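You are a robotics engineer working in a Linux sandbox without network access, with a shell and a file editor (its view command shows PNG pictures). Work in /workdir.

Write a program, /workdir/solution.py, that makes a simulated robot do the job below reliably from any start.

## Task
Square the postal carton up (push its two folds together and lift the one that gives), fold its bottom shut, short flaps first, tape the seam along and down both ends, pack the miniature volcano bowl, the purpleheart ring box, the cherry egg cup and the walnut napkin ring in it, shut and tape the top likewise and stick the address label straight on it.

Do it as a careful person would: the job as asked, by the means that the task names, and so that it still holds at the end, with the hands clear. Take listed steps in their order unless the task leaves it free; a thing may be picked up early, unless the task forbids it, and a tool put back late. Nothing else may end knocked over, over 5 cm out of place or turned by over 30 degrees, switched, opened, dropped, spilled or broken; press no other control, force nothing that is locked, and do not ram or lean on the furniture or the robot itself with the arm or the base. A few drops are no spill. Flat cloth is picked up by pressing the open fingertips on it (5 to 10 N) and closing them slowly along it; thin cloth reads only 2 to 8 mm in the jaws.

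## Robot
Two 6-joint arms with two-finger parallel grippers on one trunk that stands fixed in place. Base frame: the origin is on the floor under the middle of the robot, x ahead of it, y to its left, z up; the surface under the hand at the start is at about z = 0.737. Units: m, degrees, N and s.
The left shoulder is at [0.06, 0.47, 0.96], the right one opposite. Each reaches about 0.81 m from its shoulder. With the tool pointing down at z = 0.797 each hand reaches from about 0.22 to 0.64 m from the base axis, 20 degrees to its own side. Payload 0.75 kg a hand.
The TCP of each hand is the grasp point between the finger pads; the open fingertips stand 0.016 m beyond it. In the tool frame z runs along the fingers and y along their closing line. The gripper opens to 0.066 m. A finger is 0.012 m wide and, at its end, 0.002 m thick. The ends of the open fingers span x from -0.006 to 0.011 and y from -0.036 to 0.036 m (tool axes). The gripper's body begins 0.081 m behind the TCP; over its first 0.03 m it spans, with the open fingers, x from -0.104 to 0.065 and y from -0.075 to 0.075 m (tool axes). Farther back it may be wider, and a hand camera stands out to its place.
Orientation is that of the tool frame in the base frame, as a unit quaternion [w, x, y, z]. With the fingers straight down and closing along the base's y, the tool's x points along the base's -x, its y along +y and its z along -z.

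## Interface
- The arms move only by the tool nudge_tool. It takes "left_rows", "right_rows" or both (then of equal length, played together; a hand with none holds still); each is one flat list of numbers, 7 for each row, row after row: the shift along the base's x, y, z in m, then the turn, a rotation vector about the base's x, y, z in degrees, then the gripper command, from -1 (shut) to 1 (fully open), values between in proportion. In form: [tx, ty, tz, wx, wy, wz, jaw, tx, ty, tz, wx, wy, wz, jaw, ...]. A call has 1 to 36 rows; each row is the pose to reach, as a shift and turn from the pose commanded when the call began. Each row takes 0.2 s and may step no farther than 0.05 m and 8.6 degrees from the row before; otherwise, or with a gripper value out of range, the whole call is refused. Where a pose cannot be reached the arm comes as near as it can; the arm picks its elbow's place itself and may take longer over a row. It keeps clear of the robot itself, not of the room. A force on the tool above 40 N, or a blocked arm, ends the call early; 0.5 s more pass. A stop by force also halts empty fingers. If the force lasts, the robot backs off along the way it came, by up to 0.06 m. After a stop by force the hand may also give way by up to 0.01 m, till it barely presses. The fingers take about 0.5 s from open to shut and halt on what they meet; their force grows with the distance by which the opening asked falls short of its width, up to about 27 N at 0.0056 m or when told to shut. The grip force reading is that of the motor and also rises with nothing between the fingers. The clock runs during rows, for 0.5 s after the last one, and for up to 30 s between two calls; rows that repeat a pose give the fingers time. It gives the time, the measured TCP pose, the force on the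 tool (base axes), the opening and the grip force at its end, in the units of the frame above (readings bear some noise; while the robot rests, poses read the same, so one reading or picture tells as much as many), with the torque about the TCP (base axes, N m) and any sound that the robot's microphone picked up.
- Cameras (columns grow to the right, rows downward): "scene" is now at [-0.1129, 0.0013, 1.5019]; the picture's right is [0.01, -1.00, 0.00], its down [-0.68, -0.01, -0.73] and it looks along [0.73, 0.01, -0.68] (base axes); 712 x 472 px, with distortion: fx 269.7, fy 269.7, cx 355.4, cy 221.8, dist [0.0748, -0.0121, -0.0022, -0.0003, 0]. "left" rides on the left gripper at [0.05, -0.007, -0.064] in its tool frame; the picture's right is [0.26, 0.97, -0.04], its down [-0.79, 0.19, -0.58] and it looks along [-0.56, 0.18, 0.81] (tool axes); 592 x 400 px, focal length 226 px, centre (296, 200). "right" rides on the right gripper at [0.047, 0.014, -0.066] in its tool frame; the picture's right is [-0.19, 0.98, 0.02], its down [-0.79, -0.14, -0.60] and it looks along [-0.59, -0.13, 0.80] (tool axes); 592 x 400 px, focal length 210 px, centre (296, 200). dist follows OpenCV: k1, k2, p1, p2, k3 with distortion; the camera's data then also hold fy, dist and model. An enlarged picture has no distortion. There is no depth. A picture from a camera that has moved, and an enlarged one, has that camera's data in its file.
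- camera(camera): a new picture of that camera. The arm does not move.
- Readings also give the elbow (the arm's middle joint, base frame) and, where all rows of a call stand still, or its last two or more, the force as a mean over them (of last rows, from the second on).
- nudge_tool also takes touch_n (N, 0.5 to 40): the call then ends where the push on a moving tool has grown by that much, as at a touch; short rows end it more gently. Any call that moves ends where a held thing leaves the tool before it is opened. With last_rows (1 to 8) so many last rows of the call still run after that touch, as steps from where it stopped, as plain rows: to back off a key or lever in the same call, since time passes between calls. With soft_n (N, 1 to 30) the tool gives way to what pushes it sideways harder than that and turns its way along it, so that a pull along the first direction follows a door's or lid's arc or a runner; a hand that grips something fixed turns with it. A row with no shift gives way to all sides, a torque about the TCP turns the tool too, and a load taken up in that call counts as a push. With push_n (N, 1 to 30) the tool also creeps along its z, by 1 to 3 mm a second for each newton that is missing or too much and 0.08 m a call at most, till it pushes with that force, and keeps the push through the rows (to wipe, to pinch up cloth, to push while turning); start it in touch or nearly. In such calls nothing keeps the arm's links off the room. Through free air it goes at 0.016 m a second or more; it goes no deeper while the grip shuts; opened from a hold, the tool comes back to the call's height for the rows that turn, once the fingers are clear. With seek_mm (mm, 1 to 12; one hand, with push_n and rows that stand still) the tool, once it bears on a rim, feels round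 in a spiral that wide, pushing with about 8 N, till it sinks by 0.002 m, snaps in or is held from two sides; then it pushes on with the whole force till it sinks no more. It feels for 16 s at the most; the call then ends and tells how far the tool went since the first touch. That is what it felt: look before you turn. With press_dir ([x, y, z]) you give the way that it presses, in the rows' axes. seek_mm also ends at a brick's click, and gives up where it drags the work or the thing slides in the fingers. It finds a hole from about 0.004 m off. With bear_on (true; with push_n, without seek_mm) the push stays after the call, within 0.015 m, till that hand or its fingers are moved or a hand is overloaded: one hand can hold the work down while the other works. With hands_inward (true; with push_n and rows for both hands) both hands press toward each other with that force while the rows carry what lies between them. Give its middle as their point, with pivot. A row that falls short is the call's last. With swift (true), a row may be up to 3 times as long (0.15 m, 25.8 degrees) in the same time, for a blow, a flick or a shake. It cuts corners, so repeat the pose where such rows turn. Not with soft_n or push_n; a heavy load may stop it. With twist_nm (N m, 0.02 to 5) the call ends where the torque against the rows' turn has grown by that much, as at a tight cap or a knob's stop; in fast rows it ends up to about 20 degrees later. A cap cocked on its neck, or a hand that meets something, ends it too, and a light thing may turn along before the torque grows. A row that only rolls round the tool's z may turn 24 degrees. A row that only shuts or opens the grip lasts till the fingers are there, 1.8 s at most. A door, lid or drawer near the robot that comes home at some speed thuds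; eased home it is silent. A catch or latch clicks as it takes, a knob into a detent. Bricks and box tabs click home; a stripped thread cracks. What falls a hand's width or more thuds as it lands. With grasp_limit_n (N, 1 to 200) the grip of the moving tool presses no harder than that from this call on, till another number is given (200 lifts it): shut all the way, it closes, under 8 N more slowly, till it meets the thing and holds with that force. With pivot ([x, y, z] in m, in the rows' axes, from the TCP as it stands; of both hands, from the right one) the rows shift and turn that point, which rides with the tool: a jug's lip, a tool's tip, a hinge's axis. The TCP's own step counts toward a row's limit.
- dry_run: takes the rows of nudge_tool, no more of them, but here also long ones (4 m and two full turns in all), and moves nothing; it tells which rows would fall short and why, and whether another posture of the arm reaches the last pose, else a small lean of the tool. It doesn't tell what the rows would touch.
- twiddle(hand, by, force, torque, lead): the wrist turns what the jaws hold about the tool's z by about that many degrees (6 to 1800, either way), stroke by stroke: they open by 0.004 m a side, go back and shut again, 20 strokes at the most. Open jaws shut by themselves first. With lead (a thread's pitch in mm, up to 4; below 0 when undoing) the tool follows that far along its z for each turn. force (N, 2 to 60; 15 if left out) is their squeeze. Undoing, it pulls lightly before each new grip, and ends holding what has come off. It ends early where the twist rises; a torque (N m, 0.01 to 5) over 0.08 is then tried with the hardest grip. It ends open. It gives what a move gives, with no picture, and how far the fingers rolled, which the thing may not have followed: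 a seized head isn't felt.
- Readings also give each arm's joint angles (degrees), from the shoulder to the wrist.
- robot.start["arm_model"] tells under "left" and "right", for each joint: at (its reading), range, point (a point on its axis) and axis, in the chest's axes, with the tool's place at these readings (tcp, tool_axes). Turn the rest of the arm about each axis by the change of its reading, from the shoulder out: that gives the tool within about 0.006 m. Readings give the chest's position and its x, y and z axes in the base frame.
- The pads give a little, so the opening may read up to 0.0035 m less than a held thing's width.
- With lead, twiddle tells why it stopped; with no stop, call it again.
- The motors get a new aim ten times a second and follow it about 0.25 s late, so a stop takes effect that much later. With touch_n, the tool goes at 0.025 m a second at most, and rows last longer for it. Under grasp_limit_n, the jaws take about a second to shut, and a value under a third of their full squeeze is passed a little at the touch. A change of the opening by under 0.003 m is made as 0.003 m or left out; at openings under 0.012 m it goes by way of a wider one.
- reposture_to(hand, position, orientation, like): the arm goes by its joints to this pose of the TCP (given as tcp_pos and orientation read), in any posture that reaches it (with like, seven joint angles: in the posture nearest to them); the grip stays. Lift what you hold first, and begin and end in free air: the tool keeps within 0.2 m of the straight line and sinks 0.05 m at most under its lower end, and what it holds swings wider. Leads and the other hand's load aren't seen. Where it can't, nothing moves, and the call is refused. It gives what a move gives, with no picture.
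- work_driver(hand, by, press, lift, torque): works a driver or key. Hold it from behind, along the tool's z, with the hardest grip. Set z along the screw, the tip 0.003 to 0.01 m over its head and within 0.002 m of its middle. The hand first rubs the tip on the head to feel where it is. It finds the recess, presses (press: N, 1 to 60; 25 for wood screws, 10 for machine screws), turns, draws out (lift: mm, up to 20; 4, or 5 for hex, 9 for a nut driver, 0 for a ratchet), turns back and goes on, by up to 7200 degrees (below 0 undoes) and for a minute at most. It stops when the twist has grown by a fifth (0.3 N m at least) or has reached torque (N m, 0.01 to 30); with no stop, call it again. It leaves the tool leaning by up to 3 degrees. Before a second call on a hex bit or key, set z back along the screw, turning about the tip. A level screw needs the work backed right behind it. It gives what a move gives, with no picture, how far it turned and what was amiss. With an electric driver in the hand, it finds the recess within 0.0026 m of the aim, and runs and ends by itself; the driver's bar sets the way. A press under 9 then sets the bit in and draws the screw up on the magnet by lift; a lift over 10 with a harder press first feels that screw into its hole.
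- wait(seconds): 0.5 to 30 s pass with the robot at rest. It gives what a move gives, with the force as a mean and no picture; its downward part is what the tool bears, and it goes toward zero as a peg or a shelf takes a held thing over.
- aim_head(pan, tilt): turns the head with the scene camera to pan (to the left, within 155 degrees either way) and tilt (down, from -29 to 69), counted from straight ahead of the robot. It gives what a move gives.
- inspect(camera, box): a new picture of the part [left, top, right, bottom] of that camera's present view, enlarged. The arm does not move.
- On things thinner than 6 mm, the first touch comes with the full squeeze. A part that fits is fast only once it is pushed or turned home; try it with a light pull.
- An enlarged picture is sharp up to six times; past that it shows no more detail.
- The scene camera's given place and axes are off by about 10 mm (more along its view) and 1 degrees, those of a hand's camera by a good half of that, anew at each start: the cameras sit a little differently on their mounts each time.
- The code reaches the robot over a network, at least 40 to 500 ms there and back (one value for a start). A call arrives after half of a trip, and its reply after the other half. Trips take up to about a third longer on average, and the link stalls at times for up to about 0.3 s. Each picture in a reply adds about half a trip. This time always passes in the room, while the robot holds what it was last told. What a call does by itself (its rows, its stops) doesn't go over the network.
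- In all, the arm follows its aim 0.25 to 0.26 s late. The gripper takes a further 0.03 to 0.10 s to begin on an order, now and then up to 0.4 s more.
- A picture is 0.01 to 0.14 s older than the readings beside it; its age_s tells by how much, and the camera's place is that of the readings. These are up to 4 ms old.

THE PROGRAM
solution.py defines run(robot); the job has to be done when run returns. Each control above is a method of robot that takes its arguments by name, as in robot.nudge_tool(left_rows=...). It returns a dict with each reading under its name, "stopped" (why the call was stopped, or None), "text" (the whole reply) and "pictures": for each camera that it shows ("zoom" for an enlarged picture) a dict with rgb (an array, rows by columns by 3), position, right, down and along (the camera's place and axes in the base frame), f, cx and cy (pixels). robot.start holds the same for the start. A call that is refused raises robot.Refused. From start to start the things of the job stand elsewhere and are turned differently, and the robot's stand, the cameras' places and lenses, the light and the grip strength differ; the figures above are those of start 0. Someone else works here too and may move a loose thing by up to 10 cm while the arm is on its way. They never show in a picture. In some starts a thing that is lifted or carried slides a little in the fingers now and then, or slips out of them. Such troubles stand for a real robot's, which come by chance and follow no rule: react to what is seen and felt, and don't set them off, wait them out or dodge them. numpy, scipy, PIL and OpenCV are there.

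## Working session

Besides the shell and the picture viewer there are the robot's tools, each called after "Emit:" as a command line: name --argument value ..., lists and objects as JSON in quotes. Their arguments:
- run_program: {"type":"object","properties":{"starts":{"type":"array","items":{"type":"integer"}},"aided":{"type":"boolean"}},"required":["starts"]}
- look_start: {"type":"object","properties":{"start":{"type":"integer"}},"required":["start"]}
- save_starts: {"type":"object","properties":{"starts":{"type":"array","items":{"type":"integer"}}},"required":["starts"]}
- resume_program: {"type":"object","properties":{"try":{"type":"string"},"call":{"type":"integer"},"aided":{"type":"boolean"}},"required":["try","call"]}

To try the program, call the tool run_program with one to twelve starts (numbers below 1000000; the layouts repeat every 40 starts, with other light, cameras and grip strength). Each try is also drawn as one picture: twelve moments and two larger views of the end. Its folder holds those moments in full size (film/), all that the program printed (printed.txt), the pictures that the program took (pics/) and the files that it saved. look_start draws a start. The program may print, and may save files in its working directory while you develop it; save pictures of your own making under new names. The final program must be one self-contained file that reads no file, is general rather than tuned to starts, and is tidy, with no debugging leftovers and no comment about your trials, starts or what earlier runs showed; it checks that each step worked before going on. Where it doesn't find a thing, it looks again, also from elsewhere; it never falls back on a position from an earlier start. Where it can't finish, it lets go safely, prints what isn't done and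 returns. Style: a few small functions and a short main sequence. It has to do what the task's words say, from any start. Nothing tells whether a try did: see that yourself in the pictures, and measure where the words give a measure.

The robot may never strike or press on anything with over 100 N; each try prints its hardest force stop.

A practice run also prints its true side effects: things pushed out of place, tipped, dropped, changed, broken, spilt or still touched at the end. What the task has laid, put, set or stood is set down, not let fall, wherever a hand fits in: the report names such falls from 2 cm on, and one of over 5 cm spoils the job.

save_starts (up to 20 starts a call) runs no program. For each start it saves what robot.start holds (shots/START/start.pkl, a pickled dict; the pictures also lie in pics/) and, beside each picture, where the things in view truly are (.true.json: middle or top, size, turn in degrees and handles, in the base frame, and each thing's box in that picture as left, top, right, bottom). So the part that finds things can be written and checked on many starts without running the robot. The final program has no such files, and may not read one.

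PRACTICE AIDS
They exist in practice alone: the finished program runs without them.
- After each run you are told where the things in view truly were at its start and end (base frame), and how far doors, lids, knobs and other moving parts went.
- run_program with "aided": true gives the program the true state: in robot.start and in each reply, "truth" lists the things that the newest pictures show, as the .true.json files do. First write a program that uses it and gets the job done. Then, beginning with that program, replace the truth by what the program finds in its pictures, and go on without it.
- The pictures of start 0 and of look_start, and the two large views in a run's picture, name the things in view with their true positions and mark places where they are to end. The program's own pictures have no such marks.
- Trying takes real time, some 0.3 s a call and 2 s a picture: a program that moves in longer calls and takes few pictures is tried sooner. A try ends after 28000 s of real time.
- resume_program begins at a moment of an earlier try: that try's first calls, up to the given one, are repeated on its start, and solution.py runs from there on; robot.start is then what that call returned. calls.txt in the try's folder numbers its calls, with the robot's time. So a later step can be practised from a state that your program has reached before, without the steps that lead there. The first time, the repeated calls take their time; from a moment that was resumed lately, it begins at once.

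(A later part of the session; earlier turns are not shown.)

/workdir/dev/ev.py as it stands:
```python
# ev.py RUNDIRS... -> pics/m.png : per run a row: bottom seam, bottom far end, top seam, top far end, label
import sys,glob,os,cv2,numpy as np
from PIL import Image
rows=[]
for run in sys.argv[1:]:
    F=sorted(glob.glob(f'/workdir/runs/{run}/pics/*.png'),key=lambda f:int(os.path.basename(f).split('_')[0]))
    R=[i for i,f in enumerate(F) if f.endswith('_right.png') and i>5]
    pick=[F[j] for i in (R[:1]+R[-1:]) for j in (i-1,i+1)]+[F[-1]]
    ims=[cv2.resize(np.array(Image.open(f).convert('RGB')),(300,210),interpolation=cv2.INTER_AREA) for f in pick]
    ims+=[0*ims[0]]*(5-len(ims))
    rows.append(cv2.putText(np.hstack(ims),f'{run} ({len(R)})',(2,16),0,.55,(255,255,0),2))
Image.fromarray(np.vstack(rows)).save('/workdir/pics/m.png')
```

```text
truly, at the start (base frame, m): miniature volcano bowl middle [0.426, 0.099, 0.757], turned -28.0 degrees; postal carton inside top [0.434, -0.088, 0.824], turned -108.0 degrees; purpleheart ring box middle [0.46, 0.173, 0.765], turned 175.0 degrees; cherry egg cup middle [0.355, 0.101, 0.766], turned 122.0 degrees; walnut napkin ring middle [0.495, 0.107, 0.762], turned -97.0 degrees; address label middle [0.614, 0.147, 0.821], turned -106.0 degrees; jaw screw middle [0.414, 0.252, 0.78], turned -152.0 degrees; postal carton front bottom flap middle [0.391, -0.074, 0.748], turned to 0.0 degrees (shut 90.0, open 0.0); postal carton left bottom flap middle [0.405, -0.047, 0.754], turned to 0.0 degrees (shut 90.0, open 0.0); postal carton back bottom flap middle [0.345, -0.216, 0.757], turned to 0.0 degrees (shut 90.0, open 0.0); jaw screw middle [0.454, 0.273, 0.78], turned -152.0 degrees; postal carton left wall middle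 [0.485, -0.073, 0.754], turned to 2.0 degrees (shut 90.0, open 0.0); jaw screw middle [0.495, 0.295, 0.78], turned -152.0 degrees; postal carton back wall middle [0.429, -0.244, 0.757], turned to 178.0 degrees (shut 90.0, open 0.0); screw rack middle [0.495, 0.295, 0.764], turned -62.0 degrees; red hex key middle [0.584, 0.341, 0.803], turned -62.0 degrees
truly, at the end (base frame, m): postal carton middle [0.426, -0.022, 0.798], turned -16.0 degrees; miniature volcano bowl middle [0.377, -0.054, 0.764], turned 124.0 degrees; postal carton inside top [0.404, -0.095, 0.754], turned -16.0 degrees; purpleheart ring box middle [0.436, -0.065, 0.771], turned 160.0 degrees; cherry egg cup middle [0.384, -0.118, 0.771], turned -40.0 degrees; walnut napkin ring middle [0.445, -0.147, 0.769], turned 134.0 degrees; address label middle [0.411, -0.066, 0.851], turned -106.0 degrees; dovetail jaw middle [0.41, 0.517, 0.759], turned 5.0 degrees; dovetail jaw middle [0.331, 0.588, 0.759], turned 99.0 degrees; jaw screw middle [0.414, 0.252, 0.78], turned -152.0 degrees; red tape gun middle [0.462, -0.452, 0.775], turned -18.0 degrees; red hex key middle [0.584, 0.341, 0.803], turned -62.0 degrees; dovetail jaw middle [0.45, 0.64, 0.759], turned 102.0 degrees; screw rack middle [0.495, 0.295, 0.764], turned -62.0 degrees; postal carton back top flap middle [0.395, -0.133, 0.849], turned to 90.2 degrees (shut 90.0, open 0.0); postal carton back wall middle [0.384, -0.17, 0.798], turned to 91.0 degrees (shut 90.0, open 0.0)
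truly, parts that move: postal carton front bottom flap turns from 90 (shut) to 0 (open) degrees: 0 at the start, -0.8 to 90.5 on the way, 90 at the end; postal carton left bottom flap turns from 90 (shut) to 0 (open) degrees: 0 at the start, 0 to 156.1 on the way, 89.7 at the end; postal carton back bottom flap turns from 90 (shut) to 0 (open) degrees: 0 at the start, -11 to 90.5 on the way, 90 at the end; postal carton left wall turns from 90 (shut) to 0 (open) degrees: 2 at the start, 2 to 135 on the way, 89 at the end; postal carton back wall turns from 90 (shut) to 0 (open) degrees: 178 at the start, 45 to 178 on the way, 91 at the end; postal carton left top flap turns from 90 (shut) to 0 (open) degrees: 0 at the start, 0 to 151.1 on the way, 90 at the end; postal carton front top flap turns from 90 (shut) to 0 (open) degrees: 0 at the start, -38.2 to 90.3 on the way, 90.3 at the end; postal carton back top flap turns from 90 (shut) to 0 (open) degrees: 0 at the start, -43.1 to 90.3 on the way, 90.2 at the end
The carton is packed, taped and labelled.

start 470: the program ran to its end; ended at 1490 s after 716 calls; force stops 0; side effects: none; picture: runs/127_start470/film.png
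truly, at the start (base frame, m): postal carton middle [0.46, -0.128, 0.747], turned -71.0 degrees; miniature volcano bowl middle [0.33, 0.091, 0.756], turned -70.0 degrees; postal carton inside top [0.418, -0.143, 0.824], turned -71.0 degrees; purpleheart ring box middle [0.308, -0.025, 0.766], turned -57.0 degrees; cherry egg cup middle [0.401, 0.138, 0.767], turned 81.0 degrees; walnut napkin ring middle [0.465, 0.08, 0.762], turned 94.0 degrees; address label middle [0.606, 0.092, 0.821], turned -58.0 degrees; jaw screw middle [0.352, 0.271, 0.779], turned -173.0 degrees; jaw screw middle [0.398, 0.276, 0.779], turned -173.0 degrees; postal carton left bottom flap middle [0.37, -0.127, 0.754], turned to 0.0 degrees (shut 90.0, open 0.0); postal carton front bottom flap middle [0.376, -0.157, 0.747], turned to 0.0 degrees (shut 90.0, open 0.0); postal carton left wall middle [0.45, -0.1, 0.754], turned to 2.0 degrees (shut 90.0, open 0.0); screw rack middle [0.443, 0.282, 0.764], turned -83.0 degrees; red hex key middle [0.543, 0.293, 0.802], turned -83.0 degrees; postal carton left top flap middle [0.531, -0.073, 0.754], turned to 0.0 degrees (shut 90.0, open 0.0); postal carton back bottom flap middle [0.424, -0.299, 0.756], turned to 0.0 degrees (shut 90.0, open 0.0)
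truly, at the end (base frame, m): postal carton middle [0.429, -0.043, 0.798], turned -19.0 degrees; miniature volcano bowl middle [0.378, -0.077, 0.763], turned -75.0 degrees; postal carton inside top [0.404, -0.116, 0.753], turned -19.0 degrees; purpleheart ring box middle [0.435, -0.091, 0.772], turned -55.0 degrees; cherry egg cup middle [0.386, -0.14, 0.771], turned -162.0 degrees; walnut napkin ring middle [0.442, -0.168, 0.77], turned -51.0 degrees; address label middle [0.414, -0.095, 0.85], turned -107.0 degrees; dovetail jaw middle [0.358, 0.448, 0.759], turned 45.0 degrees; jaw screw middle [0.352, 0.271, 0.779], turned -173.0 degrees; dovetail jaw middle [0.343, 0.605, 0.759], turned 86.0 degrees; jaw screw middle [0.398, 0.276, 0.779], turned -173.0 degrees; dovetail jaw middle [0.443, 0.561, 0.759], turned 68.0 degrees; red hex key middle [0.543, 0.293, 0.802], turned -83.0 degrees; screw rack middle [0.443, 0.282, 0.764], turned -83.0 degrees; red tape gun middle [0.494, -0.453, 0.774], turned 7.0 degrees; postal carton back top flap middle [0.395, -0.154, 0.848], turned to 90.1 degrees (shut 90.0, open 0.0)
truly, parts that move: postal carton left bottom flap turns from 90 (shut) to 0 (open) degrees: 0 at the start, 0 to 154 on the way, 89.7 at the end; postal carton front bottom flap turns from 90 (shut) to 0 (open) degrees: 0 at the start, 0 to 90.4 on the way, 90 at the end; postal carton left wall turns from 90 (shut) to 0 (open) degrees: 2 at the start, 2 to 135 on the way, 88.7 at the end; postal carton left top flap turns from 90 (shut) to 0 (open) degrees: 0 at the start, 0 to 152.1 on the way, 90 at the end; postal carton back bottom flap turns from 90 (shut) to 0 (open) degrees: 0 at the start, -13 to 90.4 on the way, 90 at the end; postal carton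 front top flap turns from 90 (shut) to 0 (open) degrees: 0 at the start, -41.2 to 90.3 on the way, 90.3 at the end; postal carton back wall turns from 90 (shut) to 0 (open) degrees: 178 at the start, 45 to 178 on the way, 91.3 at the end; postal carton back top flap turns from 90 (shut) to 0 (open) degrees: 0 at the start, -45.7 to 90.3 on the way, 90.1 at the end
The carton is packed, taped and labelled.

start 471: the program ran to its end; ended at 1269 s after 609 calls; force stops 1, the hardest at 43 N; side effects: none; picture: runs/127_start471/film.png
truly, at the start (base frame, m): postal carton middle [0.377, -0.206, 0.735], turned -94.0 degrees; miniature volcano bowl middle [0.301, 0.038, 0.744], turned -71.0 degrees; postal carton inside top [0.332, -0.203, 0.811], turned -94.0 degrees; purpleheart ring box middle [0.28, -0.045, 0.753], turned -91.0 degrees; cherry egg cup middle [0.411, 0.037, 0.752], turned -131.0 degrees; walnut napkin ring middle [0.345, -0.028, 0.748], turned -82.0 degrees; address label middle [0.512, -0.016, 0.808], turned -94.0 degrees; jaw screw middle [0.37, 0.13, 0.767], turned -170.0 degrees; jaw screw middle [0.416, 0.138, 0.767], turned -170.0 degrees; jaw screw middle [0.461, 0.146, 0.767], turned -170.0 degrees; screw rack middle [0.461, 0.146, 0.751], turned -80.0 degrees; jaw screw middle [0.506, 0.155, 0.767], turned -170.0 degrees; red hex key middle [0.559, 0.164, 0.79], turned -80.0 degrees; label feeder middle [0.538, -0.018, 0.77], turned -94.0 degrees; postal carton back wall middle [0.366, -0.356, 0.744], turned to 178.0 degrees (shut 90.0, open 0.0); postal carton back bottom flap middle [0.277, -0.349, 0.744], turned to 0.0 degrees (shut 90.0, open 0.0)
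truly, at the end (base frame, m): postal carton middle [0.405, -0.085, 0.785], turned -20.0 degrees; miniature volcano bowl middle [0.355, -0.116, 0.751], turned -69.0 degrees; postal carton inside top [0.378, -0.157, 0.741], turned -20.0 degrees; purpleheart ring box middle [0.41, -0.134, 0.759], turned -109.0 degrees; cherry egg cup middle [0.457, -0.028, 0.752], turned -121.0 degrees; walnut napkin ring middle [0.415, -0.208, 0.756], turned 32.0 degrees; address label middle [0.512, -0.016, 0.808], turned -94.0 degrees; dovetail jaw middle [0.323, 0.475, 0.746], turned 87.0 degrees; dovetail jaw middle [0.367, 0.42, 0.746], turned -13.0 degrees; postal carton back top flap middle [0.352, -0.245, 0.871], turned to -23.0 degrees (shut 90.0, open 0.0); dovetail jaw middle [0.454, 0.52, 0.746], turned 110.0 degrees; postal carton right top flap middle [0.48, -0.195, 0.87], turned to 1.2 degrees (shut 90.0, open 0.0); red tape gun middle [0.367, -0.565, 0.762], turned 18.0 degrees; dovetail jaw middle [0.556, 0.459, 0.746], turned 57.0 degrees
truly, parts that move: postal carton back wall turns from 90 (shut) to 0 (open) degrees: 178 at the start, 45 to 178 on the way, 92.3 at the end; postal carton back bottom flap turns from 90 (shut) to 0 (open) degrees: 0 at the start, -14.4 to 90.5 on the way, 90.1 at the end; postal carton back top flap turns from 90 (shut) to 0 (open) degrees: 0 at the start, -44 to 0.9 on the way, -23 at the end; postal carton left top flap turns from 90 (shut) to 0 (open) degrees: 0 at the start, 0 to 18.8 on the way, 6.5 at the end; postal carton left wall turns from 90 (shut) to 0 (open) degrees: 2 at the start, 2 to 135 on the way, 87.7 at the end; postal carton front top flap turns from 90 (shut) to 0 (open) degrees: 0 at the start, -39.5 to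 2.4 on the way, -20.8 at the end; postal carton left bottom flap turns from 90 (shut) to 0 (open) degrees: 0 at the start, 0 to 153.7 on the way, 90 at the end; postal carton front bottom flap turns from 90 (shut) to 0 (open) degrees: 0 at the start, -0.2 to 90.4 on the way, 90.3 at the end
Stopped, as the egg cup is out of reach. Not done: packing thing 4; folding the short top flaps; folding the long top flaps; taping the top; laying the label on; pressing it on straight; putting the tape gun back

start 455: the program ran to its end; ended at 1820 s after 897 calls; force stops 0; side effects: none; picture: runs/127_start455/film.png
truly, at the start (base frame, m): postal carton middle [0.386, -0.164, 0.743], turned 5.0 degrees; miniature volcano bowl middle [0.399, 0.034, 0.752], turned 169.0 degrees; postal carton inside top [0.39, -0.208, 0.82], turned 5.0 degrees; purpleheart ring box middle [0.372, 0.153, 0.762], turned 170.0 degrees; cherry egg cup middle [0.311, 0.005, 0.762], turned 22.0 degrees; walnut napkin ring middle [0.308, 0.147, 0.757], turned 29.0 degrees; address label middle [0.5, 0.074, 0.817], turned -90.0 degrees; postal carton left bottom flap middle [0.363, -0.251, 0.75], turned to 0.0 degrees (shut 90.0, open 0.0); postal carton front bottom flap middle [0.393, -0.252, 0.743], turned to 0.0 degrees (shut 90.0, open 0.0); postal carton left wall middle [0.356, -0.166, 0.75], turned to 2.0 degrees (shut 90.0, open 0.0); postal carton left top flap middle [0.35, -0.081, 0.75], turned to 0.0 degrees (shut 90.0, open 0.0); red tape gun middle [0.456, -0.38, 0.77], turned -22.0 degrees; postal carton back bottom flap middle [0.543, -0.24, 0.752], turned to 0.0 degrees (shut 90.0, open 0.0); postal carton front top flap middle [0.379, -0.075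, 0.743], turned to 0.0 degrees (shut 90.0, open 0.0); postal carton back wall middle [0.536, -0.152, 0.752], turned to 178.0 degrees (shut 90.0, open 0.0); postal carton back top flap middle [0.529, -0.063, 0.752], turned to 0.0 degrees (shut 90.0, open 0.0)
truly, at the end (base frame, m): postal carton middle [0.439, -0.02, 0.794], turned -16.0 degrees; miniature volcano bowl middle [0.39, -0.049, 0.759], turned -67.0 degrees; postal carton inside top [0.417, -0.094, 0.749], turned -16.0 degrees; purpleheart ring box middle [0.45, -0.066, 0.768], turned 115.0 degrees; cherry egg cup middle [0.401, -0.114, 0.765], turned -170.0 degrees; walnut napkin ring middle [0.458, -0.143, 0.764], turned -116.0 degrees; address label middle [0.427, -0.068, 0.846], turned -106.0 degrees; jaw screw middle [0.346, 0.298, 0.775], turned 153.0 degrees; dovetail jaw middle [0.385, 0.523, 0.755], turned -42.0 degrees; jaw screw middle [0.387, 0.278, 0.775], turned 153.0 degrees; dovetail jaw middle [0.383, 0.654, 0.755], turned 84.0 degrees; screw rack middle [0.429, 0.257, 0.76], turned -117.0 degrees; red tape gun middle [0.448, -0.384, 0.77], turned -24.0 degrees; red hex key middle [0.519, 0.212, 0.798], turned -117.0 degrees; dovetail jaw middle [0.533, 0.602, 0.755], turned 72.0 degrees; postal carton back top flap middle [0.41, -0.132, 0.844], turned to 90.2 degrees (shut 90.0, open 0.0)
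truly, parts that move: postal carton left bottom flap turns from 90 (shut) to 0 (open) degrees: 0 at the start, 0 to 157.1 on the way, 89.7 at the end; postal carton front bottom flap turns from 90 (shut) to 0 (open) degrees: 0 at the start, -1.5 to 90.5 on the way, 90 at the end; postal carton left wall turns from 90 (shut) to 0 (open) degrees: 2 at the start, 2 to 135 on the way, 88.7 at the end; postal carton left top flap turns from 90 (shut) to 0 (open) degrees: 0 at the start, 0 to 153.1 on the way, 90.2 at the end; postal carton back bottom flap turns from 90 (shut) to 0 (open) degrees: 0 at the start, -11.3 to 90.6 on the way, 90 at the end; postal carton front top flap turns from 90 (shut) to 0 (open) degrees: 0 at the start, -34 to 90.3 on the way, 90.3 at the end; postal carton back wall turns from 90 (shut) to 0 (open) degrees: 178 at the start, 45 to 178 on the way, 91.3 at the end; postal carton back top flap turns from 90 (shut) to 0 (open) degrees: 0 at the start, -46.2 to 90.3 on the way, 90.2 at the end
The carton is packed, taped and labelled.

start 453: the program ran to its end; ended at 1658 s after 715 calls; force stops 0; side effects: none; picture: runs/127_start453/film.png
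truly, at the start (base frame, m): postal carton middle [0.37, -0.13, 0.74], turned -94.0 degrees; miniature volcano bowl middle [0.264, 0.101, 0.748], turned -169.0 degrees; postal carton inside top [0.325, -0.127, 0.816], turned -94.0 degrees; purpleheart ring box middle [0.643, -0.097, 0.757], turned 65.0 degrees; cherry egg cup middle [0.391, 0.122, 0.759], turned 98.0 degrees; walnut napkin ring middle [0.344, 0.066, 0.754], turned 83.0 degrees; address label middle [0.522, 0.084, 0.813], turned -81.0 degrees; jaw screw middle [0.366, 0.217, 0.772], turned -169.0 degrees; jaw screw middle [0.411, 0.225, 0.772], turned -169.0 degrees; jaw screw middle [0.457, 0.234, 0.772], turned -169.0 degrees; screw rack middle [0.457, 0.234, 0.756], turned -79.0 degrees; label feeder middle [0.548, 0.088, 0.775], turned -81.0 degrees; red hex key middle [0.555, 0.252, 0.795], turned -79.0 degrees; jaw screw middle [0.502, 0.242, 0.772], turned -169.0 degrees; postal carton left bottom flap middle [0.287, -0.094, 0.746], turned to 0.0 degrees (shut 90.0, open 0.0); postal carton front bottom flap middle [0.281, -0.124, 0.74], turned to 0.0 degrees (shut 90.0, open 0.0)
truly, at the end (base frame, m): postal carton middle [0.446, -0.039, 0.79], turned -18.0 degrees; miniature volcano bowl middle [0.396, -0.076, 0.755], turned 122.0 degrees; postal carton inside top [0.423, -0.113, 0.746], turned -18.0 degrees; cherry egg cup middle [0.402, -0.139, 0.762], turned -111.0 degrees; walnut napkin ring middle [0.463, -0.161, 0.761], turned -132.0 degrees; address label middle [0.434, -0.086, 0.843], turned -106.0 degrees; dovetail jaw middle [0.274, 0.473, 0.751], turned 9.0 degrees; dovetail jaw middle [0.302, 0.601, 0.751], turned 52.0 degrees; dovetail jaw middle [0.457, 0.549, 0.751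], turned 81.0 degrees; jaw screw middle [0.366, 0.217, 0.772], turned -169.0 degrees; jaw screw middle [0.411, 0.225, 0.772], turned -169.0 degrees; jaw screw middle [0.457, 0.234, 0.772], turned -169.0 degrees; red tape gun middle [0.488, -0.472, 0.767], turned -39.0 degrees; red hex key middle [0.555, 0.252, 0.795], turned -79.0 degrees; screw rack middle [0.457, 0.234, 0.756], turned -79.0 degrees; jaw screw middle [0.502, 0.242, 0.772], turned -169.0 degrees
truly, parts that move: postal carton left bottom flap turns from 90 (shut) to 0 (open) degrees: 0 at the start, 0 to 155.4 on the way, 89.7 at the end; postal carton front bottom flap turns from 90 (shut) to 0 (open) degrees: 0 at the start, -1.4 to 90.5 on the way, 90 at the end; postal carton left wall turns from 90 (shut) to 0 (open) degrees: 2 at the start, 2 to 135 on the way, 89.1 at the end; postal carton left top flap turns from 90 (shut) to 0 (open) degrees: 0 at the start, 0 to 149.4 on the way, 90 at the end; postal carton front top flap turns from 90 (shut) to 0 (open) degrees: 0 at the start, -35.8 to 90.3 on the way, 90.3 at the end; postal carton back top flap turns from 90 (shut) to 0 (open) degrees: 0 at the start, -45.5 to 90.3 on the way, 90.1 at the end; postal carton back wall turns from 90 (shut) to 0 (open) degrees: 178 at the start, 45 to 178 on the way, 90.9 at the end; postal carton back bottom flap turns from 90 (shut) to 0 (open) degrees: 0 at the start, -14.6 to 90.6 on the way, 90 at the end
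The carton is packed, taped and labelled.

start 468: the program ran to its end; ended at 1480 s after 679 calls; force stops 0; side effects: none; picture: runs/127_start468/film.png
truly, at the start (base frame, m): postal carton middle [0.38, -0.021, 0.742], turned -87.0 degrees; miniature volcano bowl middle [0.284, 0.175, 0.75], turned 37.0 degrees; postal carton inside top [0.335, -0.023, 0.819], turned -87.0 degrees; purpleheart ring box middle [0.649, 0.098, 0.76], turned 5.0 degrees; cherry egg cup middle [0.365, 0.213, 0.762], turned 164.0 degrees; walnut napkin ring middle [0.398, 0.282, 0.755], turned -82.0 degrees; address label middle [0.563, 0.238, 0.815], turned -112.0 degrees; jaw screw middle [0.378, 0.39, 0.774], turned 178.0 degrees; jaw screw middle [0.332, 0.392, 0.774], turned 178.0 degrees; jaw screw middle [0.424, 0.389, 0.774], turned 178.0 degrees; red hex key middle [0.524, 0.385, 0.797], turned -92.0 degrees; postal carton left wall middle [0.378, 0.009, 0.748], turned to 2.0 degrees (shut 90.0, open 0.0); postal carton left bottom flap middle [0.293, 0.005, 0.748], turned to 0.0 degrees (shut 90.0, open 0.0); screw rack middle [0.424, 0.389, 0.759], turned -92.0 degrees; postal carton front bottom flap middle [0.291, -0.025, 0.742], turned to 0.0 degrees (shut 90.0, open 0.0); postal carton back wall middle [0.388, -0.17, 0.751], turned to 178.0 degrees (shut 90.0, open 0.0)
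truly, at the end (base frame, m): postal carton middle [0.43, -0.021, 0.793], turned -15.0 degrees; miniature volcano bowl middle [0.383, -0.054, 0.758], turned 100.0 degrees; purpleheart ring box middle [0.44, -0.073, 0.766], turned -4.0 degrees; cherry egg cup middle [0.396, -0.116, 0.765], turned -54.0 degrees; walnut napkin ring middle [0.452, -0.143, 0.763], turned 141.0 degrees; address label middle [0.42, -0.068, 0.845], turned -105.0 degrees; jaw screw middle [0.332, 0.392, 0.774], turned 178.0 degrees; jaw screw middle [0.378, 0.39, 0.774], turned 178.0 degrees; jaw screw middle [0.424, 0.389, 0.774], turned 178.0 degrees; red hex key middle [0.524, 0.385, 0.797], turned -92.0 degrees; screw rack middle [0.424, 0.389, 0.759], turned -92.0 degrees; dovetail jaw middle [0.309, 0.592, 0.754], turned 10.0 degrees; red tape gun middle [0.476, -0.372, 0.769], turned 39.0 degrees; dovetail jaw middle [0.456, 0.666, 0.754], turned 86.0 degrees; dovetail jaw middle [0.388, 0.744, 0.754], turned 102.0 degrees; postal carton back top flap middle [0.404, -0.134, 0.843], turned to 90.1 degrees (shut 90.0, open 0.0)
truly, parts that move: postal carton left wall turns from 90 (shut) to 0 (open) degrees: 2 at the start, 2 to 135 on the way, 88.3 at the end; postal carton left bottom flap turns from 90 (shut) to 0 (open) degrees: 0 at the start, 0 to 152.8 on the way, 89.7 at the end; postal carton front bottom flap turns from 90 (shut) to 0 (open) degrees: 0 at the start, -0.1 to 90.5 on the way, 90 at the end; postal carton back wall turns from 90 (shut) to 0 (open) degrees: 178 at the start, 45 to 178 on the way, 91.7 at the end; postal carton left top flap turns from 90 (shut) to 0 (open) degrees: 0 at the start, 0 to 158.3 on the way, 93.9 at the end; postal carton front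 top flap turns from 90 (shut) to 0 (open) degrees: 0 at the start, -32.5 to 90.5 on the way, 90.2 at the end; postal carton back top flap turns from 90 (shut) to 0 (open) degrees: 0 at the start, -46.8 to 90.4 on the way, 90.1 at the end; postal carton back bottom flap turns from 90 (shut) to 0 (open) degrees: 0 at the start, -10.6 to 90.5 on the way, 90 at the end
The carton is packed, taped and labelled.
```

```bash
cd /workdir; cd dev; OMP_NUM_THREADS=1 timeout 250 python3 ev.py 127_start436 127_start437 127_start438 127_start439 127_start472 127_start475; cp ../pics/m.png ../pics/m127a.png; OMP_NUM_THREADS=1 timeout 250 python3 ev.py 127_start461 127_start470 127_start455 127_start453 127_start468; cp ../pics/m.png ../pics/m127b.png; cd ..; for r in runs/127_*; do echo $r $(grep -c reposture $r/calls.txt) $(grep reposture $r/calls.txt | cut -c1-30 | tr '\n' '|'); done
```

```text
runs/127_start436 3 253 508.1 s reposture_to|543 1093.0 s reposture_to|544 1093.8 s reposture_to|
runs/127_start437 1 366 753.2 s reposture_to|
runs/127_start438 0
runs/127_start439 0
runs/127_start453 0
runs/127_start455 0
runs/127_start461 0
runs/127_start468 0
runs/127_start470 0
runs/127_start471 5 228 449.7 s reposture_to|229 450.6 s reposture_to|255 523.0 s reposture_to|256 524.0 s reposture_to|529 1115.4 s reposture_to|
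runs/127_start472 0
runs/127_start475 0
```

View /workdir/runs/127_start471/film.png

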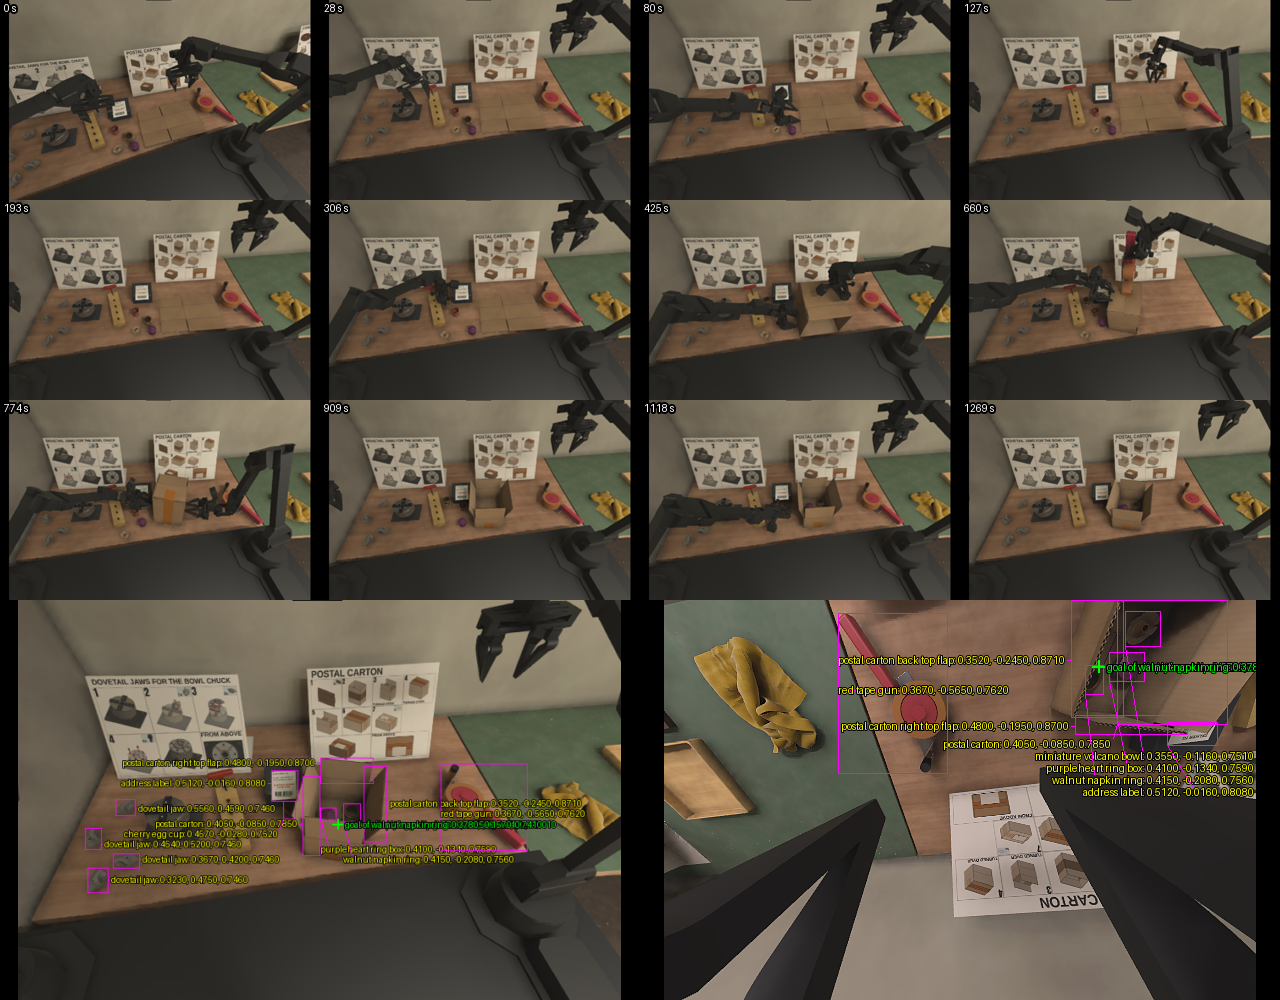

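View /workdir/pics/m127a.png

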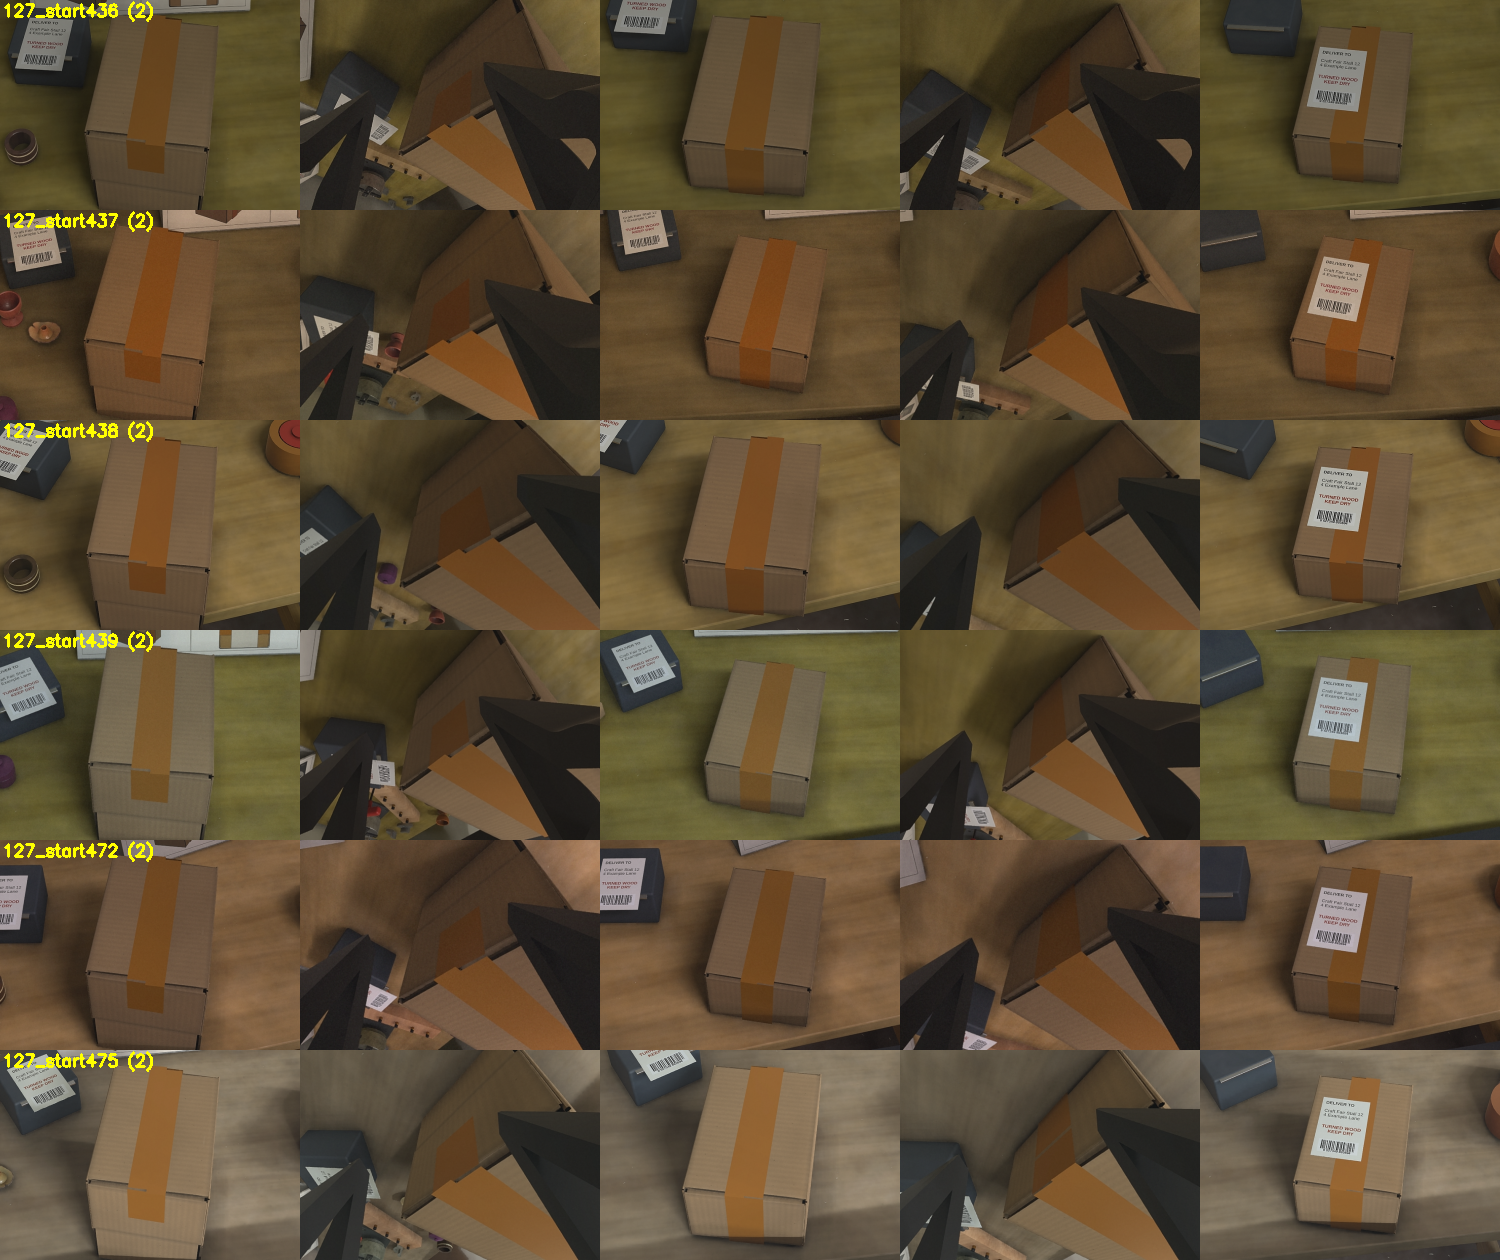

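View /workdir/pics/m127b.png

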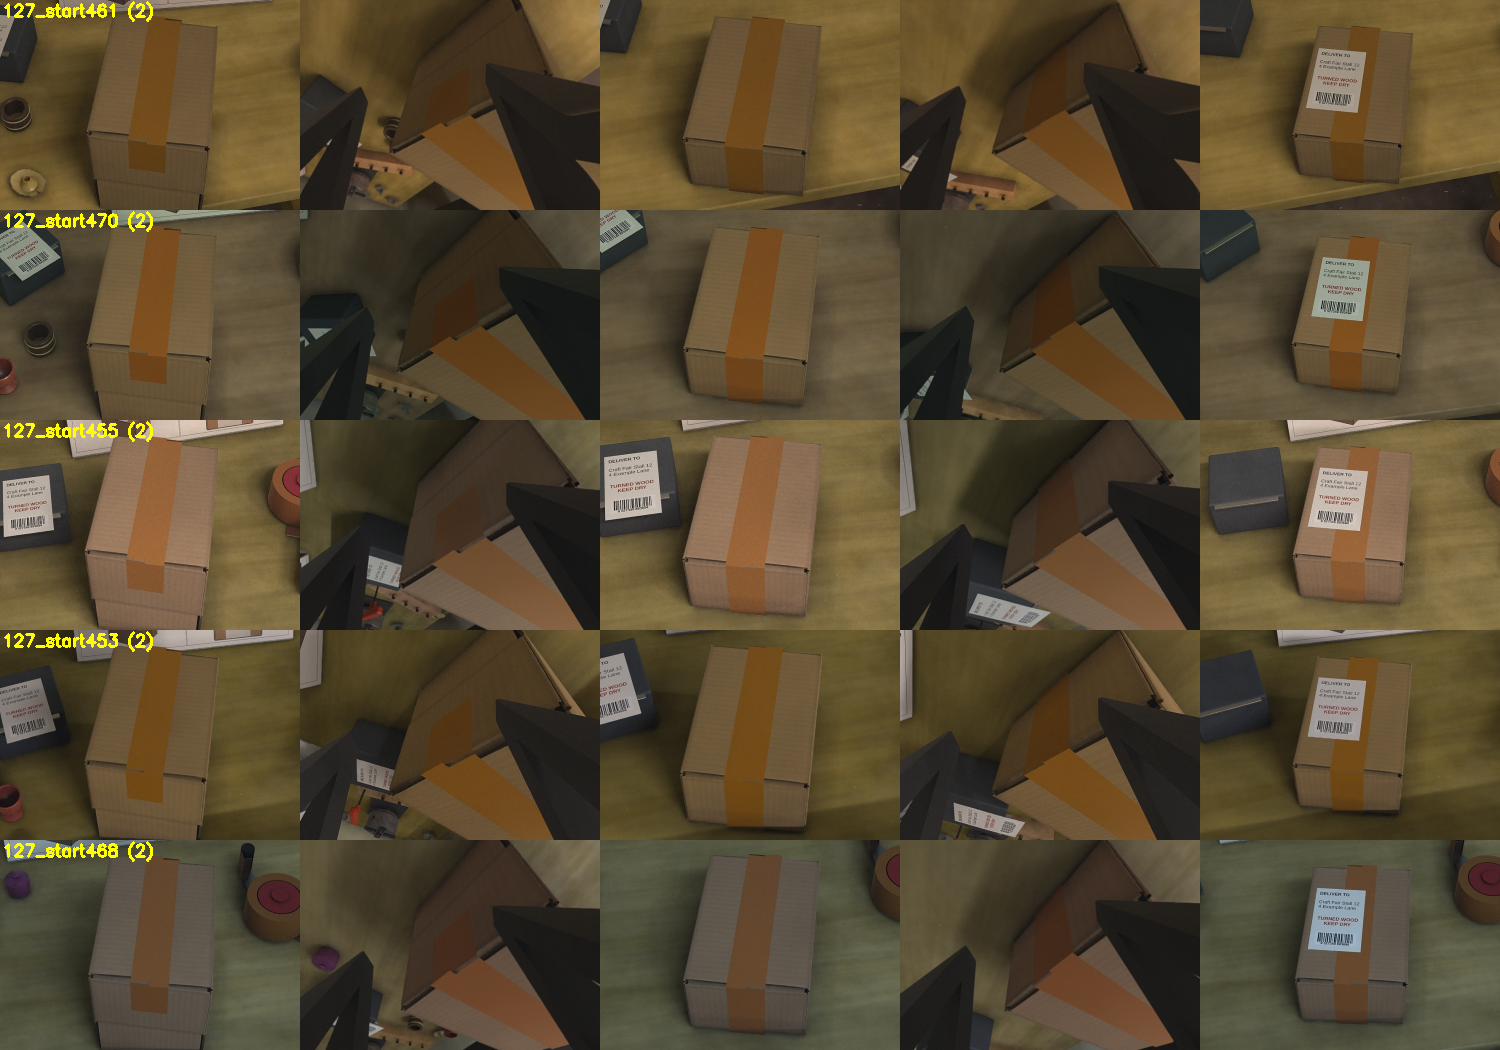

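```bash
cd /workdir; cat src/e_items.py src/i_job.py
```

```text
SLOTS = {BOWL: (-0.039, 0.033), CASE: (0.025, 0.034), CUP: (-0.01, -0.024), RING: (0.05, -0.034)}
PACKING_LEAN, PACKING_YAW, PADS = -24, 65, np.array([0.003, 0, -0.009])


def grips(item, lean, height=0.42):
    """Poses in which the middles of the open pads stand on either side of an item."""
    yaws = range(0, 360, 15) if item.half[0] < 0.002 else (-15, 0, 15, 165, 180, 195)
    point = item.centre + (item.top - item.centre[2] - 0.008) * height * Z
    hands = [turn(Z, bearing(item.along) + yaw) @ turn(Y, lean) @ DOWN for yaw in yaws]
    return [tip_at(point - R @ PADS * (1, 1, 0), R, OPEN) for R in hands]


def check_grip(arm, name, width):
    if arm.gap < width:
        raise Failed(f"the {name} is not in the hand")


def pick(g, arm, name, grip):
    arm.swing(above(grip))
    g.approach(name, **{arm.side: above(grip, 0.042)})
    arm.move(grip, step=0.012)
    if arm.force[2] > 12:
        arm.move(above(grip))
        raise Failed(f"the fingers came down on the {name}")
    arm.move(grip._replace(jaw=SHUT), hold=3, grasp_limit_n=15)
    note(g, 'grip', name)  # dbg
    check_grip(arm, name, 0.025)
    arm.move(above(arm.goal), step=0.018)
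    check_grip(arm, name, 0.025)


def put(arm, name, pose, height):
    """Set an item down, open the fingers just clear of it and go up."""
    arm.swing(above(pose, height)._replace(jaw=SHUT))
    arm.move(above(pose, 0.4 * height)._replace(jaw=SHUT), step=0.02, free=True)
    arm.move(pose._replace(jaw=SHUT), step=0.01)
    note(arm.rig, 'put', name)  # dbg
    check_grip(arm, name, 0.025)
    arm.move(pose._replace(jaw=min(OPEN, (arm.gap + 0.012) / 0.033 - 1)), hold=3, grasp_limit_n=200)
    arm.move(above(arm.goal, height), step=0.018)


def free_spots(g, thing, solids):
    """Spots on the table, each with a mark that is 0 if it looks bare but for a thing and has room around it, and less otherwise."""
    spots = np.array(list(product(np.arange(0.28, 0.52, 0.01), np.arange(-0.04, 0.35, 0.01), [g.table])))
    shot, disc = g.look(spots, 0.05), np.array([r * heading(a) for r in (0.012, 0.024) for a in range(0, 360, 15)])
    shot.blank(thing.parts)
    spots = spots[spots[:, 0] > np.polyval(g.edge, spots[:, 1]) + 0.045]
    edges = sample(norm(cv2.GaussianBlur(shot.edges, (0, 0), 4), axis=-1), shot.pixel(spots[:, None] + disc)).max(1)
    room = np.min([distance(spots, solid._replace(top=9)) for solid in solids], 0)
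    return zip(np.minimum(0, (room - 0.045) / 0.02) + np.minimum(0, 0.15 - edges) * 3, spots)


def shift_item(g, name, worth, better=lambda item: True):
    """Take an item to the better spot that is worth most, if there is one, turned as the right hand needs it for packing."""
    thing, solids = g.things[name], g.solids(name)
    item = thing.solid
    places = [(mark, item._replace(centre=spot, along=heading(PACKING_YAW))) for mark, spot in free_spots(g, thing, solids) if mark > -0.8]
    spots = sorted((mark + worth(there), *there.centre) for mark, there in places if better(there))[-12:]
    if not spots:
        log('  !! no better spot', name)  # dbg
        return

    def room(arm, pose):
        return min(ease(arm, [pose, above(pose)], solids), 0.7) - pose.R[2, 2] / 2

    def ways(arm, lean):
        first, grip = best_of((room(arm, grip) - higher, grip) for higher, more in product((0, 0.25), (-5, 0, 5))
                              for grip in grips(item, lean + more, 0.42 + higher))
        for (mark, *spot), yaw in product(spots, range(-120, 121, 20)):
            place, askew = moved(grip, turn(Z, yaw), item.centre, np.array(spot)), abs(item.along @ heading(PACKING_YAW + 90 - yaw))
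            yield first + room(arm, place) + mark - abs(yaw) / 1500 - 80 * item.half[0] * askew, (arm, grip, place, spot, yaw)
    arm, grip, place, spot, yaw = best_of(way for arm in g.arms for lean in range(-60, 46, 15) for way in ways(arm, lean))[1]
    log('  shift', name, arm.side, fmt(item.centre * 1000), '->', fmt(np.array(spot) * 1000), yaw, fmt([s[0] * 100 for s in spots]), 'ease', fmt([100 * ease(arm, [p, above(p)], solids) for p in (grip, place)]), f'{grip.R[2, 2]:.2f}')  # dbg
    if room(arm, grip) < -0.3 or room(arm, place) < -8:
        raise OutOfReach(f"the {name} is out of reach")
    pick(g, arm, name, grip)
    put(arm, name, place, 0.08)
    g.things[name] = thing._replace(place=(*spot[:2], thing.place[2] + yaw, *thing.place[3:]))
    g.swing(*PARK)
    g.see(name)


def packing_grip(g, item, solids):
    """How easily the right hand takes an item, leaning as it must in the box, and its grip for that."""
    def mark(pose):
        easy = min(ease(g.right, [pose, above(pose)], solids), 0.8)
        return easy - abs(g.right.angles(pose)[6]) / 1000 if easy > 0 else easy
    return best_of((mark(pose), pose) for pose in grips(item, PACKING_LEAN))


def box_walls(box):
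    """The walls and the flaps of the upright box, as blocks."""
    sides = zip((box.left, box.seam, -box.left, -box.seam), box.flaps, 2 * ((SHORT, LONG), (LONG, SHORT)))
    points = [(box.lid + (span + BOARD) / 2 * out + r * slope(out, 90 + fold), out, length)
              for out, fold, (span, length) in sides for r in np.linspace(0, FLAP, 4)]
    return [Solid(point, out, (0, length / 2), BOARD / 2, point[2] + BOARD) for point, out, length in points]


def put_in(g, name, grip):
    """Lower an item to its own place on the floor of the box. The tall ones stand where the short flaps do not sweep."""
    box, walls = g.carton, box_walls(g.carton)
    spots = {other: [*box.centre[:2], g.table] + axes(box.seam) @ (*slot, 2 * BOARD + 0.002) for other, slot in SLOTS.items()}
    packed = [bounds(placed(rigid_shape(other), Pose(spots[other], LYING)), 0) for other in ITEMS if other not in g.things]

    def room(pose):
        return min(0.012, margin(g.right.angles(pose)) / 500, *(clearance(above(pose, z), walls) for z in (0, 0.03, 0.06, 0.1)))
    place = max((moved(grip._replace(jaw=0.7), turn(Z, box.yaw + np.copysign(yaw, SLOTS[name][1])) @ turn(Y, PACKING_LEAN) @ DOWN @ grip.R.T,
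                       g.things[name].solid.centre, spots[name]) for yaw in range(33, 148, 3)),
                key=lambda pose: room(pose) + 0.4 * min(0.004, clearance(pose, packed)))
    log('  in', name, round(1000 * room(place)), round(1000 * clearance(place, packed)), round(bearing(-place.R[:, 0]) - box.yaw))  # dbg
    pick(g, g.right, name, grip)
    try:
        put(g.right, name, place, 0.195)
    finally:
        if np.all(np.abs((g.right.tip - box.centre) @ axes(box.seam))[:2] < (LONG / 2, SHORT / 2)):
            del g.things[name]


def unpacked(g):
    return [name for name in ITEMS if name in g.things]


def pack_one(g):
    """Pack an item that the right hand can take; if there is none, bring one within its reach."""
    items = {name: g.see(name).solid for name in unpacked(g)}
    options = {name: packing_grip(g, item, g.solids(name)) for name, item in items.items()}
    name = max(items, key=lambda name: options[name][0])
    log('  pack', name, fmt([100 * o[0] for o in options.values()]))  # dbg
    if options[name][0] > 0.2 - 0.1 * g.attempt:
        return put_in(g, name, options[name][1])
    name = max(items, key=lambda name: max(ease(g.left, [grip], g.solids(name)) for grip in grips(items[name], 0)) / 10
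               - norm(items[name].centre[:2] - (0.3, 0.12)))
    solids = g.solids(name)
    shift_item(g, name, lambda item: packing_grip(g, item._replace(half=(0.003, 0)), solids)[0] - item.centre[0])


def lift_clear(arm, height):
    """Draw a hand back and take it up; by the shoulder alone where that is out of reach."""
    way = [above(shifted(arm.goal, -0.035 * arm.R[:, 2]), up) for up in (0.005, height - 0.02)]
    arm.move(*way if ease(arm, way) > -0.5 else [arm.pose(arm.q - 15 * np.eye(7)[1])._replace(jaw=arm.goal.jaw)], step=0.015)


def let_go(g):
    """Put down what the hands hold, take them clear and see where a lost gun lies."""
    trouble = Failed, g.robot.Refused
    if g.right.tool.weight and g.right.gap > 0.012:
        with suppress(*trouble):
            lift_clear(g.right, np.clip(1.1 - g.right.p[2], 0.09, 0.14))
        with suppress(*trouble):
            put_gun(g)
    for arm in g.arms:
        arm.tool = FINGERS
        with suppress(*trouble):
            g.call("wait", seconds=1)
            if arm.goal.jaw == SHUT and arm.gap > 0.001:
                feel_down(arm, 0.25)
            arm.move(Pose(arm.p, arm.R, min(OPEN, (arm.gap + 0.012) / 0.033 - 1)), hold=2, grasp_limit_n=200)
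            lift_clear(arm, np.clip(1 - arm.p[2], 0.04, 0.2))
    if g.gun_out:
        with suppress(*trouble):
            see_fallen_gun(g)


def until(g, step, done):
    """Take a step, and again as long as a look shows that it is not done."""
    reason = "it did not work"
    for g.attempt in range(6):
        g.hoped = []
        begin(g, step)  # dbg
        try:
            centre_box(g)
            step(g)
        except (Failed, g.robot.Refused) as trouble:
            reason = trouble
            note(g, f'FAILED {trouble} @{traceback.extract_tb(trouble.__traceback__)[1].lineno}')  # dbg
            let_go(g)
        see_carton(g, *g.hoped, g.carton)
        with suppress(Failed):
            if done(g):
                return
    raise Failed(reason)


def shutting(end):
    return [(f"folding the short {end} flaps", fold_short_flaps, lambda g: min(g.carton.flaps[1::2]) > 82 - 5 * g.attempt),
            (f"folding the long {end} flaps", fold_long_flaps, lambda g: min(g.carton.flaps[::2]) > 48 - 6 * g.attempt),
            (f"taping the {end}", tape, taped)]


GUN_BACK = "putting the tape gun back", tidy_up, lambda g: not g.gun_out
JOB = [("squaring the carton up", square_up, lambda g: g.carton.angle > 75),
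       ("standing it on end", stand, lambda g: g.carton.upright),
       *shutting("bottom"),
       GUN_BACK,
       ("turning it over", tip_over, lambda g: g.carton.upright and g.carton.base),
       ("spreading the top flaps", spread_flaps, lambda g: max(g.carton.flaps[::2]) < 15 * g.attempt - 6),
       *((f"packing thing {k}", pack_one, lambda g, k=k: len(unpacked(g)) <= 4 - k) for k in (1, 2, 3, 4)),
       *shutting("top"),
       ("laying the label on", lay_label, lambda g: see_label(g)[0] > 0.3),
       ("pressing it on straight", press_label, labelled),
       GUN_BACK]


def run(robot):
    g, to_do = Worker(robot), list(JOB)
    try:
        survey(g)
        while to_do:
            until(g, *to_do[0][1:])
            del to_do[0]
        print("The carton is packed, taped and labelled.")
    except Exception as trouble:
        let_go(g)
        print(f"Stopped, as {trouble}. Not done: " + "; ".join(name for name, _, _ in to_do))
```

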